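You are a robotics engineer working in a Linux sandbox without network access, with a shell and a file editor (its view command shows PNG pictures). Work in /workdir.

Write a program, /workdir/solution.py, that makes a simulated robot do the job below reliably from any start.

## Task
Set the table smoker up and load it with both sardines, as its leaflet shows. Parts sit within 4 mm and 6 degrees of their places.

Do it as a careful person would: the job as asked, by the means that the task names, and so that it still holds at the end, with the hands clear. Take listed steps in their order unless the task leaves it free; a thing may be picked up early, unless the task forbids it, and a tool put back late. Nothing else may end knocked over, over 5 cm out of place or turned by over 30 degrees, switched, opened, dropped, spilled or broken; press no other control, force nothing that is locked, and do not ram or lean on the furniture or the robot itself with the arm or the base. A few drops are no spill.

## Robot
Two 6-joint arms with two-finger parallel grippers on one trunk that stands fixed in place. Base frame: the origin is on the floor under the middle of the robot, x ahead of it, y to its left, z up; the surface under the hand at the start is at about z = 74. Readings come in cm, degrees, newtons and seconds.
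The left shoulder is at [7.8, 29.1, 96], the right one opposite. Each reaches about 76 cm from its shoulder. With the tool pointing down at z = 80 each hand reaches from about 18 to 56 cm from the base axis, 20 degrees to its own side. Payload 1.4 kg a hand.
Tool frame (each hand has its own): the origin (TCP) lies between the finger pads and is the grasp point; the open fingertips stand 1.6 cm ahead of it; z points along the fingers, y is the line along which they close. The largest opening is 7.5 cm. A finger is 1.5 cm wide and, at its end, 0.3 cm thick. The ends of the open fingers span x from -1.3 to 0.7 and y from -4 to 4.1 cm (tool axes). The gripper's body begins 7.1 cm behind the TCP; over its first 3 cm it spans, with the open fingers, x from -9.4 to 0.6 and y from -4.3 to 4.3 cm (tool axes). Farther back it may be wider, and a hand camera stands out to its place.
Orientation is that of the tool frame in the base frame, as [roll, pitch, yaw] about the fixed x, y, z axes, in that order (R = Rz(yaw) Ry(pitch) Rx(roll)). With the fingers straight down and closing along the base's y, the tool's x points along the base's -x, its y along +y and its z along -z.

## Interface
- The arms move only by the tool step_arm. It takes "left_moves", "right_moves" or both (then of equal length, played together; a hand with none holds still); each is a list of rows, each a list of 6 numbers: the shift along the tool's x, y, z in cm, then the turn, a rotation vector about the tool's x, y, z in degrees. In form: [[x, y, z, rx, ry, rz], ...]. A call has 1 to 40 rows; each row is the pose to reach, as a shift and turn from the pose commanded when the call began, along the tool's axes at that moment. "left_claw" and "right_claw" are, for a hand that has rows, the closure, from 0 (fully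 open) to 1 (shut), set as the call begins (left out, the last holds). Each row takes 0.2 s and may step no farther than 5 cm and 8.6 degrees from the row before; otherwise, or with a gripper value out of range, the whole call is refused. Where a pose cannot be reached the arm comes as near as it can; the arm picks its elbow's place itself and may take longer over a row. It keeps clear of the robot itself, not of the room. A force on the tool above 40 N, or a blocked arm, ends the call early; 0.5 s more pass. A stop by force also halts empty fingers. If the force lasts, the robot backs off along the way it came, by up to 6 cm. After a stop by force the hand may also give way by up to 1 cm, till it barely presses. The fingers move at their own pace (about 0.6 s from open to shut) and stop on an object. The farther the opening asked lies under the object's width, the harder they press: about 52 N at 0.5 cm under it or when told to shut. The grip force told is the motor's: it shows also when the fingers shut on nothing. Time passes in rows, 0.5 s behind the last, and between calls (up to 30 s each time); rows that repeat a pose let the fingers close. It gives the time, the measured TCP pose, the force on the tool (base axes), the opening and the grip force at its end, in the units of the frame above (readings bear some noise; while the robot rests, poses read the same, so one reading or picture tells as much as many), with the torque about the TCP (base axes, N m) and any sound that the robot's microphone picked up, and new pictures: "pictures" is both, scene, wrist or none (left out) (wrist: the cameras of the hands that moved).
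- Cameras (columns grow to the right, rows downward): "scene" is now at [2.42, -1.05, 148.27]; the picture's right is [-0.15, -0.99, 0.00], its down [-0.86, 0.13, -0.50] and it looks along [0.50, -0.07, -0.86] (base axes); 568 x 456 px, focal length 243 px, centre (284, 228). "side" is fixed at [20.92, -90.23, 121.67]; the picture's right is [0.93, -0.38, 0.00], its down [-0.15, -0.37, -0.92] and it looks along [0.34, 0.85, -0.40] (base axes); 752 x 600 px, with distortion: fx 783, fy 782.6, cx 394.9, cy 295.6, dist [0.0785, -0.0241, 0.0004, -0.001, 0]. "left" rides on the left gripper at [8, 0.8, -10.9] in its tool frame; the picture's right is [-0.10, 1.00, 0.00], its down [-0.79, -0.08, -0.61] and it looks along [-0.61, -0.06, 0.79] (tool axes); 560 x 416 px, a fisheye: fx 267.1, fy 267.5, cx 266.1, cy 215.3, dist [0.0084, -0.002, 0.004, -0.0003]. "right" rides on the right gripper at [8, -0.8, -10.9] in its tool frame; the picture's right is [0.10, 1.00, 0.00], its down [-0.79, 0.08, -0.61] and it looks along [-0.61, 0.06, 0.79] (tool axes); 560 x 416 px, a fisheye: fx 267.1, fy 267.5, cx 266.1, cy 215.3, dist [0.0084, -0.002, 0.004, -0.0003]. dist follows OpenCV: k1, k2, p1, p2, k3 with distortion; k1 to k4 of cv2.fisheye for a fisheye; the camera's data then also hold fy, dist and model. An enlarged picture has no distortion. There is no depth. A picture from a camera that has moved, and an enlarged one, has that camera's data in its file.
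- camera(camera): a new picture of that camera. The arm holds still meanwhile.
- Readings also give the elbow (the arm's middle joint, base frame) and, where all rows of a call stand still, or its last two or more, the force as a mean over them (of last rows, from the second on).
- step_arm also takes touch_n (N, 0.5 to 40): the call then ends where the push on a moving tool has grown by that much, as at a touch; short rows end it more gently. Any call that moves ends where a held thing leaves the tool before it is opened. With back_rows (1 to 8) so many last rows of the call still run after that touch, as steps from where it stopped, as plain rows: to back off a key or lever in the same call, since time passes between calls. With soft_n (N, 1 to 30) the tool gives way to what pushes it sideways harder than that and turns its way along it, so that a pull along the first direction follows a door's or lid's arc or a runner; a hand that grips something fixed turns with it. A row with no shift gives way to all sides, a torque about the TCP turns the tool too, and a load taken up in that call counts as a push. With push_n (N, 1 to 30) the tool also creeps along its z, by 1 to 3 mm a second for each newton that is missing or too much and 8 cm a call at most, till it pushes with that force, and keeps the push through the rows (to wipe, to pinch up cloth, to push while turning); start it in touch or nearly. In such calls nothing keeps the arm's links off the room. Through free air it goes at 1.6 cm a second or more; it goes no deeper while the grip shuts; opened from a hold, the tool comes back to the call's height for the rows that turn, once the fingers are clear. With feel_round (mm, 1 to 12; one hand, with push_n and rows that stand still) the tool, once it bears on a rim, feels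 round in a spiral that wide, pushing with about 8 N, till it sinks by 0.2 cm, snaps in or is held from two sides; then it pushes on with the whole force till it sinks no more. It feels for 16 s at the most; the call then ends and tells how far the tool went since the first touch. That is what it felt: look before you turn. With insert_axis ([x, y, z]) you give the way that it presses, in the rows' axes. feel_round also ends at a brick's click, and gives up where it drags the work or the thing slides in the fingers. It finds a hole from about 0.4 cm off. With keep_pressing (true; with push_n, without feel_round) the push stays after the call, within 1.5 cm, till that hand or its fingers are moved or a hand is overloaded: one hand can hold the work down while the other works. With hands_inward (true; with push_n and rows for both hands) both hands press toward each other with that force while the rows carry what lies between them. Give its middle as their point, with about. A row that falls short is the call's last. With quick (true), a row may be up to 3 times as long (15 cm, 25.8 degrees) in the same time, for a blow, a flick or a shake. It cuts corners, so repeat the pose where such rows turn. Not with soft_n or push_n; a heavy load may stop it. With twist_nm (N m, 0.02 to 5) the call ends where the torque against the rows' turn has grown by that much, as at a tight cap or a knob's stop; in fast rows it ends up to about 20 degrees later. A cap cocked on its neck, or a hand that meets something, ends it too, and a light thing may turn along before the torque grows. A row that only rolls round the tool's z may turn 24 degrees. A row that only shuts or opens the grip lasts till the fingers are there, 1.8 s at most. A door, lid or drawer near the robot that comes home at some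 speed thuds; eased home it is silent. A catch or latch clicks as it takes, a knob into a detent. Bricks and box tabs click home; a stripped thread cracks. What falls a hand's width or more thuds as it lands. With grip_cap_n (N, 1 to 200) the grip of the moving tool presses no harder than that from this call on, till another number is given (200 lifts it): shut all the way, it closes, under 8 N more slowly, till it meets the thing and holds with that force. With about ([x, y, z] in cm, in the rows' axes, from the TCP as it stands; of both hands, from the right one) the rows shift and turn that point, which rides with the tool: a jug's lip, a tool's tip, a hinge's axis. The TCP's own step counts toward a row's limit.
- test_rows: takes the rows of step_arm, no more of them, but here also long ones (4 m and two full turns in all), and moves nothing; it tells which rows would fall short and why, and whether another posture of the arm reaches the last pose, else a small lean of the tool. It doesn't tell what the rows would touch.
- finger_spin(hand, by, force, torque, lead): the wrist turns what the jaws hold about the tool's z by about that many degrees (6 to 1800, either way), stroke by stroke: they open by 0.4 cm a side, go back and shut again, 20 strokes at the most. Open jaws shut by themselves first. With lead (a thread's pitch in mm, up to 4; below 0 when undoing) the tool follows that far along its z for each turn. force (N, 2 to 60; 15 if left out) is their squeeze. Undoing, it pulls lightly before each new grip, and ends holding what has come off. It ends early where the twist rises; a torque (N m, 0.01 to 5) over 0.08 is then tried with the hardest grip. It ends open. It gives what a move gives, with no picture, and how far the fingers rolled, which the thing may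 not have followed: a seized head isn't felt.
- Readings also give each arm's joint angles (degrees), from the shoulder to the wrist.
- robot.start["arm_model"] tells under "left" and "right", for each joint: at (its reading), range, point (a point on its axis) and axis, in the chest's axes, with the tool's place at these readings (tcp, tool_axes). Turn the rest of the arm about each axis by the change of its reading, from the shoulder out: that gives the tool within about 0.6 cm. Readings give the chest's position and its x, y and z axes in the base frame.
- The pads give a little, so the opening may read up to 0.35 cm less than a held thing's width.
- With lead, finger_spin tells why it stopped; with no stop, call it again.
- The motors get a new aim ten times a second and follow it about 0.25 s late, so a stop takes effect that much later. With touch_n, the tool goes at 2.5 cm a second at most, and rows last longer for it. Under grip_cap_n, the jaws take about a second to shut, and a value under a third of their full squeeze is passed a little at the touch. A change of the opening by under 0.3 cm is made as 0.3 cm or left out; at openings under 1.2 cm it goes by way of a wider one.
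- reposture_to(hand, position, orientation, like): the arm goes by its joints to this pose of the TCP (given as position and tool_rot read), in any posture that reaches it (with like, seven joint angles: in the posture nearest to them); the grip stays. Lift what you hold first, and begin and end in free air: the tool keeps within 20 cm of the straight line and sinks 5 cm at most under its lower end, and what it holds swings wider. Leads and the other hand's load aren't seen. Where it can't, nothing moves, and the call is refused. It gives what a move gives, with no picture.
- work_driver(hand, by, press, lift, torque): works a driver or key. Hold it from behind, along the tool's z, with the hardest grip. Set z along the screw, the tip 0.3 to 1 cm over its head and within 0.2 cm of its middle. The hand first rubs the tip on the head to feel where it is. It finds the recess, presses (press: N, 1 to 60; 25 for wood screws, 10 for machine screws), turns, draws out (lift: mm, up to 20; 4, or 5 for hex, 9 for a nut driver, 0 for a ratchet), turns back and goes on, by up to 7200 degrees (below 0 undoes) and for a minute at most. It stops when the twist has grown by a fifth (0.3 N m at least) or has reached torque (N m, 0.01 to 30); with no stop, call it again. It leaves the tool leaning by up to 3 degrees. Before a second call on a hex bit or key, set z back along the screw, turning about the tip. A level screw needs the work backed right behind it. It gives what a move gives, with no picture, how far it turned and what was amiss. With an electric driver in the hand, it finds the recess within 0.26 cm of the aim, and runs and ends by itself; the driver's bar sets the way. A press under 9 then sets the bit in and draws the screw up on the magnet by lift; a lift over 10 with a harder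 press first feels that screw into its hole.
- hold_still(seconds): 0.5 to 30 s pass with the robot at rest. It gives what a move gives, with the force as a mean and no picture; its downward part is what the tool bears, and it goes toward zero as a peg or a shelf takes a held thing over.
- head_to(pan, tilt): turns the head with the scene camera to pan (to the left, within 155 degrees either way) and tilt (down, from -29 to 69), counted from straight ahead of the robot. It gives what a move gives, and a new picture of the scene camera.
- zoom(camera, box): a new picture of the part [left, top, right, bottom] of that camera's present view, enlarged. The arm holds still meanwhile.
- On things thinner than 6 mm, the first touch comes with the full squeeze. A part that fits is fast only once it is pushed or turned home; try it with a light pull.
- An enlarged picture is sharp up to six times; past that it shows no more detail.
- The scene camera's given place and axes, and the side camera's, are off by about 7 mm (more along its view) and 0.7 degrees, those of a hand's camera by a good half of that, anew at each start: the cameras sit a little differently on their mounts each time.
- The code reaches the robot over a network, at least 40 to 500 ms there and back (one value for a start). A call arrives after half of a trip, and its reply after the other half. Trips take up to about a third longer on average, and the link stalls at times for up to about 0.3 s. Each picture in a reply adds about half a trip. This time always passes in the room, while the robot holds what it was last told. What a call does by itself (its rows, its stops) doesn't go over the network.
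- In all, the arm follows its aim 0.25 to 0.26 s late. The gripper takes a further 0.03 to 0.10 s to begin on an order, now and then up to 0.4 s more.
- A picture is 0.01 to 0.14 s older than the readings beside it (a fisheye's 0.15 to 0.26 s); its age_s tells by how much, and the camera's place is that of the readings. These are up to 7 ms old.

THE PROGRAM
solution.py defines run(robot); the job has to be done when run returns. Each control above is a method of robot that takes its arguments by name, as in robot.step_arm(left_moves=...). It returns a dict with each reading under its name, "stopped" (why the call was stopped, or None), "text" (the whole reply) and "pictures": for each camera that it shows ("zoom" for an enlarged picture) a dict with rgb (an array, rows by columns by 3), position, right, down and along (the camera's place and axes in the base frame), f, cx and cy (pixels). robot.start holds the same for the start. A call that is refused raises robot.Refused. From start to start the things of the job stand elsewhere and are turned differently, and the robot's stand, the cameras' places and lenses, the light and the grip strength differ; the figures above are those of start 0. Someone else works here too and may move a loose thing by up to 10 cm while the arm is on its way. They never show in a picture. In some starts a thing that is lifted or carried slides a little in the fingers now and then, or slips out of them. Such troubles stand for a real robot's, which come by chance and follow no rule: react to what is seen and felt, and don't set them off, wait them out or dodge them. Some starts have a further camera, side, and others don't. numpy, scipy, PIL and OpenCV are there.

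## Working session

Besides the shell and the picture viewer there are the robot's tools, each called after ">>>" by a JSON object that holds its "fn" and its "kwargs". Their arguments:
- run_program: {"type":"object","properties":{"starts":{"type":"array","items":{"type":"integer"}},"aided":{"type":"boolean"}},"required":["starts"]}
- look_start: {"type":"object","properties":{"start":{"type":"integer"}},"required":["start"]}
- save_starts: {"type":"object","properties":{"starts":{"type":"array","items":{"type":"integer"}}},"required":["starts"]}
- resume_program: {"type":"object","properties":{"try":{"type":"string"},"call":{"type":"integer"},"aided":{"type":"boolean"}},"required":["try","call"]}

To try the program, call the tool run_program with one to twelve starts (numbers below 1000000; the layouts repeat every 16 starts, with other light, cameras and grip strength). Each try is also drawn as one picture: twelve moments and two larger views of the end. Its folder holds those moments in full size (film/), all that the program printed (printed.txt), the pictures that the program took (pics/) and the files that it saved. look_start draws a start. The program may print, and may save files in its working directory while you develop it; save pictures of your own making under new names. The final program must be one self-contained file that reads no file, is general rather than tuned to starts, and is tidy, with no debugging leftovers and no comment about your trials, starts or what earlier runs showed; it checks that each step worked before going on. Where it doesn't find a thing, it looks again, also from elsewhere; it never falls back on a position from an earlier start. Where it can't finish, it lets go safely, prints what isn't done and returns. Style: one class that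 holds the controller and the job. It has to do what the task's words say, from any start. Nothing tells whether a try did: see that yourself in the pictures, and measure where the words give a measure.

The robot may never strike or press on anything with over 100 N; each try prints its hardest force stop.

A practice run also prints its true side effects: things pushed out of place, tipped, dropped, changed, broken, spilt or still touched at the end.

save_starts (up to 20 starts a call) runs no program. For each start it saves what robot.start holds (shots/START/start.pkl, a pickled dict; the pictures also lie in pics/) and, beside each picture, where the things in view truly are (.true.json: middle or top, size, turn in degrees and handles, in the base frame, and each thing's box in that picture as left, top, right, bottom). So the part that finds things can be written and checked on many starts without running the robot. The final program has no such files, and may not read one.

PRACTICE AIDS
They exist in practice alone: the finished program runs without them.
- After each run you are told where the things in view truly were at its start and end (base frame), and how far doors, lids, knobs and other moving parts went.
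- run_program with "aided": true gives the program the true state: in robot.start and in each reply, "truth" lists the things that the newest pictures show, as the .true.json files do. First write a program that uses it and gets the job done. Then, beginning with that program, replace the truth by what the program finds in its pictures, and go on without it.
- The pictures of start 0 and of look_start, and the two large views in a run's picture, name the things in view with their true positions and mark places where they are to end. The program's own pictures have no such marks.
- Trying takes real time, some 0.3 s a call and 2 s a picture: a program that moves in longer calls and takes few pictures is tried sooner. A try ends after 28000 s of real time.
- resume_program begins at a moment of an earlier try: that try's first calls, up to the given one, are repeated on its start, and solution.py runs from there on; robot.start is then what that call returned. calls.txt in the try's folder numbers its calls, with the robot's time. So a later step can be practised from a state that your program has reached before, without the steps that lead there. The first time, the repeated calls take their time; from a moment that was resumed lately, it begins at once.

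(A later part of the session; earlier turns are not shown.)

```bash
cd /workdir; ls; ls src dev runs; wc -l src/*.py dev/tracer.py; cat dev/mk.sh; cat solution.py; cat dev/tracer.py
```

```text
dev
mont.py
pics
runs
shots
solution.py
src
start0
truth.py
v
dev:
__pycache__
an1.py
an2.py
arm.py
calib0.py
cams0.pkl
det1.py
dims.py
fing.py
fing2.py
fish.py
fit.py
geo.py
lay.py
loc0.pkl
loc0.py
main.py
mk.sh
reach.py
rect.py
rk.py
servo.py
shp.py
st1.py
st2.py
top.py
tracer.py

runs:
002_start0
003_start0
004_start0
005_start0
006_start0
007_start16
007_start17
007_start18
007_start19
007_start20
007_start21
007_start22
007_start23
007_start24
007_start25
007_start26
007_start27

src:
p1_geometry.py
p2_shapes.py
p3_vision.py
p4_plan.py
p5_job.py
  147 src/p1_geometry.py
  185 src/p2_shapes.py
  196 src/p3_vision.py
  237 src/p4_plan.py
  498 src/p5_job.py
   71 dev/tracer.py
 1334 total
#!/bin/sh
cd /workdir/src; cat p?_*.py > /workdir/dev/main.py
import sys; sys.path.insert(0,'/workdir/dev')
from tracer import run
"""development wrapper: logs what main.SmokerJob does into trace.txt, with overlays"""
import main, pickle, time, traceback, os
from main import *
np.set_printoptions(linewidth=220,suppress=True)
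def f(a,n=2): return '['+' '.join('%.*f'%(n,v) for v in np.ravel(a))+']'
def six(d): return f(d[:3])+f(np.degrees(d[3:]),1)
def lean(g): return -round(np.degrees(np.arcsin(g.pose[2,0])))
class Traced(SmokerJob):
    def __init__(s,robot):
        s.out=open('trace.txt','w'); s.n=0; s.fits=[]; s.t0=time.time(); s.clock=0; s.moves=[]; s.events=[]
        super().__init__(robot)
        orig=main.match
        def rec(*a,**k):
            m=orig(*a,**k); s.fits.append((a[1],a[2],m)); return m
        main.match=rec
    def log(s,*a): print(*a,file=s.out,flush=True)
    def note(s,r):
        s.clock=r.get('clock',s.clock); s.reply=r
        odd={k:v for k,v in r.items() if 'reach' in k or 'sound' in k or 'heard' in k or 'micro' in k}
        if odd or r.get('stopped'): s.log('  !!',r.get('stopped'),odd); s.events.append((round(s.clock),r.get('stopped'),odd))
        return super().note(r)
    def observe(s,camera,picture,focus):
        s.n+=1; before={n:s.world(n) for n in s.local}; t=time.time(); s.fits=[]
        state=pickle.dumps({k:getattr(s,k) for k in('parent','local','given','covariance','opening','unsure','done')})
        sh=super().observe(camera,picture,focus)
        os.makedirs('obs',exist_ok=True)
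        pickle.dump(dict(camera=camera,picture={k:(v if k!='rgb' else cv2.imencode('.png',v)[1]) for k,v in picture.items()},focus=focus,state=state,after={n:inv(s.world(camera))@s.world(n) for n in s.local},opening=dict(s.opening)),open('obs/%03d.pkl'%s.n,'wb'))
        h=camera.split()[0]
        txt=' '.join('%s%s%.2f'%(n[:3]+n[-1]*(' ' in n),'*' if n in focus else ' ',v) for n,v in sh.items())
        mv=' '.join('%s%s'%(n[:3],six(between(inv(before[camera])@before[n],inv(s.world(camera))@s.world(n))) ) for n in focus[:1] if n in s.local)
        s.log('   #%d %s %s | %s'%(s.n,h,txt,mv),'E'+six(between(EYE,s.local[h])) if h in HANDS else '')
        return sh
    def drive(s,hand,route,free=True,**k):
        q0=joints(hand,s.given[hand])[:6]
        super().drive(hand,route,free,**k)
        q1=joints(hand,s.given[hand])[:6]; e=between(forward(hand,route[-1]),s.given[hand])
        s.moves.append(dict(hand=hand,q0=q0,route=np.array(route),q1=q1,aim=joints(hand,s.command[hand])[:6],free=free,load=[n for n in PARTS if n in s.local and s.parent[n]==hand],F=s.reply.get(hand+'_wrist_force'),lag=s.lag[hand].copy()))
        s.log('  drive',hand[0],'' if free else 'C',len(route),'dq',f(route[-1]-q0,1),'qerr',f(q1-route[-1]),'err',f(e[:3]),'F',f(s.reply[hand+'_wrist_force'],0))
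    def steer(s,hand,frame,points,goal,watch,a,b,tries,**k):
        def w():
            watch(); m=s.miss(frame,points,goal()); s.log('    miss',f(m.mean(0)),'side %.2f'%np.linalg.norm(m[:,:2],axis=1).max(),'z',f([m[:,2].min(),m[:,2].max()]))
        m=s.miss(frame,points,goal()); s.log(' steer',frame,a,b,f(m.mean(0)),'side %.2f'%np.linalg.norm(m[:,:2],axis=1).max())
        return super().steer(hand,frame,points,goal,w,a,b,tries,**k)
    def grip(s,hand,opening,*a):
        super().grip(hand,opening,*a); s.log('  grip',hand,opening,'->',s.opening[hand],s.reply[hand+'_grip_force'])
    def pick(s,name,hand,grasp):
        s.log('PICK',name,hand,'lean',lean(grasp),grasp.centre,'side %.0f'%heading(s.world(name)@grasp.pose),'t=%.0f'%s.clock,'mount',six(between(EYE,s.local[hand+' camera'])))
        return super().pick(name,hand,grasp)
    def carry(s,name,plan,support):
        s.log('CARRY',name,'cost %.1f'%plan.cost,support,f(plan.goal[:3,3],1))
        return super().carry(name,plan,support)
    def slide(s,route):
        if route: s.log('SLIDE',len(route),f(s.world('stand')[:2,3],1),'%.0f'%heading(s.world('stand')),'->',f(route[-1][:2,3],1),'%.0f'%heading(route[-1]))
        super().slide(route)
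        if route: s.log('SLID',f(s.world('stand')[:2,3],1),'%.0f'%heading(s.world('stand')))
    def seated(s,name):
        s.log('SEATED?',name,f(s.offset(name)),six(between(flat(yaw=180*round(heading(s.local[name])/180)),s.local[name]))); return super().seated(name)
    def step(s,name):
        try: return super().step(name)
        except RuntimeError as e:
            s.log('TROUBLE',e); s.events.append((round(s.clock),name,str(e))); raise
    def find(s,names):
        super().find(names); s.log('FOUND',' '.join('%s%s%.0f'%(n[:3],f(s.world(n)[:2,3],1),heading(s.world(n))) for n in names if n in s.local))
def run(robot):
    j=Traced(robot)
    try: j.run()
    except Exception:
        j.log(traceback.format_exc()); print(traceback.format_exc()[-400:])
    j.log('END',' '.join('%s%s%.0f'%(n[:3],f(T[:3,3],1),heading(T)) for n,T in j.layout().items()))
    pickle.dump(j.moves,open('moves.pkl','wb'))
    print('done',len(j.done),'looks',j.n,'real %.0f'%(time.time()-j.t0),j.events)
```

```bash
cd /workdir; cat src/p1_geometry.py src/p2_shapes.py
```

```text
"""Sets up the table smoker and loads it with both sardines. Lengths are in cm, angles in degrees."""
import heapq
import itertools
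from collections import namedtuple

import cv2
import numpy as np
from scipy.spatial import ConvexHull
from scipy.spatial.transform import Rotation

TABLE = 74.0
HANDS = ('left', 'right')
EYE = np.eye(4)


# ---------------------------------------------------------------- poses

def pose(position=(0, 0, 0), axes=np.eye(3)):
    T = np.eye(4)
    T[:3, :3], T[:3, 3] = axes, position
    return T


def turn(radians):
    return cv2.Rodrigues(np.asarray(radians, float).reshape(3, 1))[0]


def flat(x=0, y=0, z=0, yaw=0):
    return pose((x, y, z), turn([0, 0, np.radians(yaw)]))


def heading(T):
    return np.degrees(np.arctan2(T[1, 0], T[0, 0]))


def tilt(T):
    return np.degrees(np.arccos(np.clip(T[2, 2], -1, 1)))


def inv(T):
    return pose(-T[:3, :3].T @ T[:3, 3], T[:3, :3].T)


def apply(T, points):
    return np.asarray(points) @ np.swapaxes(T[..., :3, :3], -1, -2) + (T[:3, 3] if T.ndim == 2 else T[:, None, :3, 3])


def nudge(T, step):
    """T shifted by step[:3] and turned about its own origin by step[3:] (radians)."""
    return pose(T[:3, 3] + step[:3], turn(step[3:]) @ T[:3, :3])


def between(A, B):
    """The nudge that takes A to B."""
    return np.r_[B[:3, 3] - A[:3, 3], Rotation.from_matrix(B[:3, :3] @ A[:3, :3].T).as_rotvec()]


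def spread(shift, angle):
    """Covariance of a nudge with these standard deviations."""
    return np.diag(np.r_[np.ones(3) * shift, np.ones(3) * np.radians(angle)] ** 2)


def lever(arm):
    """How a nudge of a body acts at a point that far from its pivot."""
    return np.block([[np.eye(3), np.cross(np.eye(3), arm).T], [np.zeros((3, 3)), np.eye(3)]])


def both(T):
    """T's axes, for both halves of a nudge."""
    return np.kron(np.eye(2), T[:3, :3])


def turned(covariance, T):
    return both(T) @ covariance @ both(T).T


def tool(position, side=180, lean=0):
    """Fingers down, the hand's camera on the given side, the hand leaning toward it."""
    return flat(*position, side) @ pose(axes=np.diag([1., -1, -1]) @ turn([0, -np.radians(lean), 0]))


# ---------------------------------------------------------------- arm

UPPER_ARM, FOREARM, WRIST, HAND, ROLL_OFFSET, STRAIGHT_ELBOW = 26.4, 25.22, 7.39, 16.6, 4.44, 13.74
SHOULDER = {'left': np.array([6., 30, 96]), 'right': np.array([6., -30, 96])}


def joints(hand, T):
    """Six joint angles for tool poses, and seventh the distance from shoulder to wrist."""
    x, z = T[..., :3, 0], T[..., :3, 2]
    wrist = T[..., :3, 3] - ROLL_OFFSET * x - HAND * z - SHOULDER[hand]
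    swing = np.arctan2(wrist[..., 1], wrist[..., 0])
    ahead = np.stack([np.cos(swing), np.sin(swing), 0 * swing], -1)
    pitch = np.arctan2((z * ahead).sum(-1), z[..., 2]) % (2 * np.pi)
    sideways = np.arcsin(np.clip(z[..., 1] * ahead[..., 0] - z[..., 0] * ahead[..., 1], -1, 1))
    out = np.hypot(wrist[..., 0], wrist[..., 1]) - 2 - WRIST * np.sin(pitch)
    up = wrist[..., 2] - WRIST * np.cos(pitch)
    span = np.hypot(out, up)
    bend = np.arccos(np.clip((span ** 2 - UPPER_ARM ** 2 - FOREARM ** 2) / (2 * UPPER_ARM * FOREARM), -1, 1))
    shoulder = np.arctan2(out, up) - np.arctan2(FOREARM * np.sin(bend), UPPER_ARM + FOREARM * np.cos(bend))
    unrolled = ahead * np.cos(pitch)[..., None] - np.array([0, 0, 1.]) * np.sin(pitch)[..., None]
    roll = np.arctan2((np.cross(unrolled, x) * z).sum(-1), (unrolled * x).sum(-1))
    elbow = bend + np.radians(STRAIGHT_ELBOW)
    angles = np.stack([swing, shoulder, elbow, pitch - shoulder - elbow, sideways, roll], -1)
    return np.concatenate([np.degrees(angles), span[..., None]], -1)


def forward(hand, q):
    """The tool pose at these joint angles."""
    swing, shoulder, elbow, wrist, sideways, roll = np.radians(q[:6])
    ahead, across = np.array([np.cos(swing), np.sin(swing), 0]), np.array([-np.sin(swing), np.cos(swing), 0])

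    def link(angle):
        return ahead * np.sin(angle) + np.array([0, 0, np.cos(angle)])

    pitch = shoulder + elbow + wrist
    place = (SHOULDER[hand] + 2 * ahead + UPPER_ARM * link(shoulder) + WRIST * link(pitch)
             + FOREARM * link(shoulder + elbow - np.radians(STRAIGHT_ELBOW)))
    z, unrolled = link(pitch) * np.cos(sideways) + across * np.sin(sideways), link(pitch + np.pi / 2)
    x = unrolled * np.cos(roll) + np.cross(z, unrolled) * np.sin(roll)
    return pose(place + ROLL_OFFSET * x + HAND * z, np.c_[x, np.cross(z, x), z])


def strain(hand, T):
    """Grows as tool poses near the arm's limits; infinite beyond them."""
    q = np.abs(joints(hand, T)[..., 3:])
    easy, limit = np.array([72, 45, 90, 46]), np.array([85, 75, 113, 50.6])
    over = np.maximum((q - easy) / (limit - easy), 0)
    return np.where(over.max(-1) < 1, over ** 3 @ [1, 1, 1, 2], np.inf)


def within_reach(hand, T):
    """The joint angles for a tool pose, drawn toward the shoulder as far as needed."""
    toward = SHOULDER[hand][:2] - T[:2, 3]
    q = joints(hand, np.array([flat(*toward / np.linalg.norm(toward) * way) @ T for way in np.arange(0, 8, .2)]))
    return q[np.argmax((q[:, 6] < 51.4) & (np.abs(q[:, 3]) < 86.5)), :6]


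def eased(start, goal, pace):
    """Tool poses from start to goal, about pace apart; the camera swings round on the robot's side."""
    sides = [np.degrees(np.arctan2(T[0, 1], -T[1, 1])) % 360 for T in (start, goal)]
    A, B = (pose(T[:3, 3], (flat(yaw=-side) @ T)[:3, :3]) for T, side in zip((start, goal), sides))
    step, swing = between(A, B), sides[1] - sides[0]
    length = max(np.linalg.norm(step[:3]), np.hypot(swing, np.degrees(np.linalg.norm(step[3:]))) / 2.5)
    shares = np.linspace(0, 1, int(1.5 * length / pace) + 2 + 2 * (length > .3))[1:]
    return [pose(T[:3, 3], (flat(yaw=sides[0] + swing * share) @ T)[:3, :3])
            for share in shares ** 2 * (3 - 2 * shares) for T in [nudge(A, step * share)]]


# ---------------------------------------------------------------- shapes
# Each has its origin in the middle of its foot and its x axis along its length. Lines, circles (radius, z) and the
# flanks of rods (end, end, radius) or of a fish's body (x, half width) are what a camera sees as edges. Boxes and tubes
# (inner radius, outer radius, z0, z1) hide what is behind them; lattices only stand in the hand's way.

Shape = namedtuple('Shape', 'lines boxes circles rods tubes body lattices', defaults=((),) * 7)


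def mirrored(items, axes=(0, 1)):
    items = [np.array(item, float) for item in items]
    for axis in axes:
        items += [item * np.where(np.arange(3) == axis, -1, 1) for item in items]
    return items


def path(*points):
    return list(zip(points[:-1], points[1:]))


def rectangle(x, y, z, corner=0.0):
    return (mirrored([((x, corner - y, z), (x, y - corner, z))], (0,))
            + mirrored([((corner - x, y, z), (x - corner, y, z))], (1,)))


def block(x, y, z0, z1):
    return rectangle(x, y, z1) + rectangle(x, y, z0) + mirrored([((x, y, z0), (x, y, z1))])


def upright(radius, z0, z1):
    return (0, 0, z0), (0, 0, z1), radius


def stand_shape():
    post = (path((7.7, 6.4, .42), (7.7, 6.4, 7.4), (9.8, 6.4, 7.4), (9.8, 4.3, 7.4), (9.8, 4.3, .42))
            + path((7.7, 6, .42), (7.7, 6, 7.4), (9.4, 6, 7.4), (9.4, 4.3, 7.4), (9.4, 4.3, .42))
            + path((9.8, 6.4, 0), (9.8, 6.4, 7.4)))
    bar = [((x, -y, z), (x, y, z)) for x, y in ((7.25, 6.2), (9.4, 4.3)) for z in (5.8, 6.2)]
    base = mirrored([((-7.7, 6.4, .42), (7.7, 6.4, .42))], (1,)) + mirrored([((9.8, -4.3, .42), (9.8, 4.3, .42))], (0,))
    return Shape(lines=rectangle(9.8, 6.4, 0) + base + mirrored(post) + mirrored(bar, (0,)),
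                 boxes=[((-9.8, -6.4, 0), (9.8, 6.4, .42))] + mirrored([((7.25, -6.2, 5.8), (9.4, 6.2, 6.2))], (0,))
                 + mirrored([((7.7, 6, 0), (9.8, 6.4, 7.4)), ((9.4, 4.3, 0), (9.8, 6.4, 7.4))]),
                 circles=[(2.7, 1.25), (3.1, 1.25), (2.7, .42), (3.1, .42)], tubes=[(2.7, 3.1, 0, 1.25)])


def pan_shape():
    ledge = [((x, -5.6, z), (x, 5.6, z)) for x, z in ((7.95, 4.05), (7.95, 3.75), (9, 4.05))]
    handle = [line for z in (5.4, 6.6) for line in path((9.2, 2, z), (10.6, 2, z), (10.6, -2, z), (9.2, -2, z))]
    rims = [line for size in ((9.2, 5.8, 7.8), (9, 5.6, 7.8), (9.2, 5.8, 0), (9, 5.6, .2)) for line in rectangle(*size, .4)]
    end = [((9, -5.6, 0), (9.2, 5.6, 7.8)), ((7.95, -5.6, 3.75), (9, 5.6, 4.05)), ((9.2, -2, 5.4), (10.6, 2, 6.6))]
    return Shape(lines=rims + mirrored([((9.12, 5.72, 0), (9.12, 5.72, 7.8))]) + mirrored(ledge + handle, (0,)),
                 boxes=[((-9.2, -5.8, 0), (9.2, 5.8, .2))] + mirrored(end, (0,))
                 + mirrored([((-9, 5.6, 0), (9, 5.8, 7.8))], (1,)),
                 circles=[(2.45, .75), (2.8, .75), (2.45, .2), (2.8, .2)], tubes=[(2.45, 2.8, 0, .75)])


def plate_shape():
    legs = (mirrored([((7.65, -5.3, 0), (7.65, 5.3, 0))], (0,))
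            + mirrored([((7.65, 5.3, 0), (7.65, 5.3, 2.5)), ((7.38, 5.3, 0), (7.38, 5.3, 2.23))]))
    return Shape(lines=rectangle(7.65, 5.3, 2.5) + legs + mirrored([((-7.38, 5.3, 2.23), (7.38, 5.3, 2.23))], (1,))
                 + block(2, .18, 2.5, 3.4),
                 boxes=[((-7.65, -5.3, 2.23), (7.65, 5.3, 2.5)), ((-2, -.18, 2.5), (2, .18, 3.4))]
                 + mirrored([((7.38, -5.3, 0), (7.65, 5.3, 2.5))], (0,)))


def rack_shape():
    wires = mirrored([((x, 2.8, .3), (x, 4.3, .3)) for x in np.linspace(-7.93, 7.93, 11)], (1,))
    return Shape(lines=block(2.45, .15, .4, 2.97), boxes=[((-2.45, -.15, .4), (2.45, .15, 2.97))],
                 rods=[(*rod, .15) for rod in rectangle(8.55, 5.15, .15, .3)] + [(*wire, .1) for wire in wires],
                 lattices=[((-8.7, -5.3, 0), (8.7, 5.3, .4))])


def fingers_shape(opening):
    """The edges of the fingers that their camera sees, in the tool frame."""
    y = opening / 2
    return Shape(lines=mirrored(path((.9, y + .12, -5.25), (.9, y, -1.4), (.9, y, 1.25), (.9, y + .2, 1.25),
                                     (.9, y + .6, -1.4), (.9, y + 2.3, -5.55)), (1,)))


def gripper_shape(opening):
    """What the hand and forearm hide, in the tool frame."""
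    y = opening / 2
    finger = [((back, y, z0), (1, y + thick, z1))
              for z0, z1, back, thick in ((0, 1.6, -2, .5), (-1.5, 0, -3.4, .8), (-3, -1.5, -5, 1.4), (-6, -3, -9.4, 2.4))]
    return Shape(boxes=mirrored(finger, (1,)) + [((-9.4, -4.5, -9), (1, 4.5, -5.5)), ((-8, -3.5, -26), (-.9, 3.5, -7))])


SHAPES = {
    'stand': stand_shape(),
    'pan': pan_shape(),
    'plate': plate_shape(),
    'burner': Shape(circles=[(2.5, 0), (2.5, 2.5), (1.65, 3), (1.65, 3.6), (1.35, 3.6)],
                    rods=[upright(2.5, 0, 2.5), upright(1.65, 3, 3.6)], tubes=[(0, 2.5, 0, 2.5), (0, 1.65, 0, 3.6)]),
    'cup': Shape(circles=[(2.25, 0), (2.25, 2), (2.12, 2), (2.12, 1.7)], rods=[upright(2.25, 0, 2)],
                 tubes=[(0, 2.25, 0, 1.7), (2.12, 2.25, 0, 2)]),
    'rack': rack_shape(),
    'lid': Shape(lines=rectangle(9.4, 6, 1.05) + rectangle(9.4, 6, .8) + rectangle(8.7, 5.3, 0),
                 boxes=[((-9.4, -6, .8), (9.4, 6, 1.05)), ((-8.7, -5.3, 0), (8.7, 5.3, .8))],
                 circles=[(1.4, 2.1), (1.4, 3.6)], rods=[upright(1.4, 2.1, 3.6)], tubes=[(0, 1.4, 2.1, 3.6)]),
    'tray': Shape(lines=rectangle(8, 6.25, .8, 1.2) + rectangle(7.75, 6, .9, 1.2), boxes=[((-7.7, -6, 0), (7.7, 6, .4))],
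                  lattices=mirrored([((7.75, -6.25, 0), (8, 6.25, .9))], (0,)) + mirrored([((-8, 6, 0), (8, 6.25, .9))], (1,))),
    'sardine': Shape(lines=mirrored(path((5.2, .36, .8), (6.8, 1.3, .8), (5.75, 0, .8)), (1,)) + path((-6.8, -.15, .8), (-6.8, .15, .8)),
                     body=[(-6.8, .15), (-6.55, .42), (-5.6, .85), (-4, 1.2), (-1.7, 1.4), (1, 1.27), (3.3, .85), (5.2, .36)],
                     boxes=[((-4, -.8, .35), (1, .8, 1.25))], lattices=[((-5, -1.3, .5), (2.5, 1.3, 1.1)), ((-6.8, -.9, 0), (6.8, .9, 1.6))]),
}


def kind(name):
    return name.split()[0]


def outline(shape, eye, step):
    """Points along the shape's edges as seen from eye, their directions, and a number for each edge."""
    lines = [np.array(line, float) for line in shape.lines]
    for side in (-1, 1):
        for a, b, r in shape.rods:
            ends = np.array([a, b], float)
            axis = (ends[1] - ends[0]) / np.linalg.norm(ends[1] - ends[0])
            toward = eye - ends[0] - axis * (axis @ (eye - ends[0]))
            far = max(np.linalg.norm(toward), r)
            lines.append(ends + r / far * (r / far * toward + side * np.sqrt(1 - (r / far) ** 2) * np.cross(axis, toward)))
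        if shape.body:
            x, r = np.array(shape.body).T
            y, z = eye[1], (eye[2] - .8) / .57
            a = np.arctan2(z, y) + side * np.arccos(np.minimum(r / np.hypot(y, z), 1))
            lines += [np.array(line) for line in path(*np.c_[x, r * np.cos(a), .8 + .57 * r * np.sin(a)])]
    points, ways, numbers = [], [], []
    for number, (a, b) in enumerate(lines):
        length = np.linalg.norm(b - a)
        n = max(1, int(length / step))
        points.append(a + (np.arange(n)[:, None] + .5) / n * (b - a))
        ways.append(np.tile((b - a) / length, (n, 1)))
        numbers.append(np.full(n, number))
    for number, (r, z) in enumerate(shape.circles):
        n = max(16, int(2 * np.pi * r / step))
        a = (np.arange(n) + .5) * 2 * np.pi / n
        points.append(np.c_[r * np.cos(a), r * np.sin(a), np.full(n, z)])
        ways.append(np.c_[-np.sin(a), np.cos(a), 0 * a])
        numbers.append(len(lines) + 4 * number + np.arange(n) * 4 // n)
    return np.vstack(points), np.vstack(ways), np.concatenate(numbers)


def hidden(shape, points, eye, grow=-0.02):
    """Which points the shape hides from eye."""
    ray = eye - points
    ray[np.abs(ray) < 1e-9] = 1e-9
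    result = np.zeros(len(points), bool)
    if shape.boxes:
        boxes = np.sort(shape.boxes, axis=1)
        a, b = ((boxes[:, 0] - grow - points[:, None]) / ray[:, None], (boxes[:, 1] + grow - points[:, None]) / ray[:, None])
        result |= (np.maximum(np.minimum(a, b).max(2), 0) < np.minimum(np.maximum(a, b).min(2), 1)).any(1)
    for inner, outer, z0, z1 in shape.tubes:
        a, b = (z0 - grow - points[:, 2]) / ray[:, 2], (z1 + grow - points[:, 2]) / ray[:, 2]
        enter, leave = np.maximum(np.minimum(a, b), 0), np.minimum(np.maximum(a, b), 1)
        closest = np.clip(-(points[:, :2] * ray[:, :2]).sum(1) / (ray[:, :2] ** 2).sum(1), enter, leave)
        r = [np.linalg.norm(points[:, :2] + t[:, None] * ray[:, :2], axis=1) for t in (enter, leave, closest)]
        result |= (enter < leave) & (r[2] < outer + grow) & (np.maximum(r[0], r[1]) > (inner - grow if inner else -1))
    return result


def distance(shape, points):
    """From points to the shape; zero inside it."""
    result = np.full(points.shape[:-1], np.inf)
    for box in list(shape.boxes) + list(shape.lattices):
        low, high = np.sort(box, axis=0)
        result = np.minimum(result, (np.maximum(np.maximum(low - points, points - high), 0) ** 2).sum(-1))
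    for inner, outer, z0, z1 in shape.tubes:
        r, z = np.hypot(points[..., 0], points[..., 1]), points[..., 2]
        result = np.minimum(result, (r - np.clip(r, inner, outer)) ** 2 + (z - np.clip(z, z0, z1)) ** 2)
    return np.sqrt(result)


def room(points, things):
    """From points to the nearest of things, a list of (kind, pose)."""
    result = np.full(points.shape[:-1], 9.0)
    for what, T in things:
        local = apply(inv(T), points.reshape(-1, 3)).reshape(points.shape)
        near = (np.abs(local[..., :2]) < HALF_SIZE[what] + 4).all(-1) & (local[..., 2] < 12)
        result[near] = np.minimum(result[near], distance(SHAPES[what], local[near]))
    return result


SKELETON = {what: outline(shape, np.array([0, 0, 50.]), 1.2)[0] for what, shape in SHAPES.items()}
HALF_SIZE = {what: np.abs(points[:, :2]).max(0) for what, points in SKELETON.items()}
```

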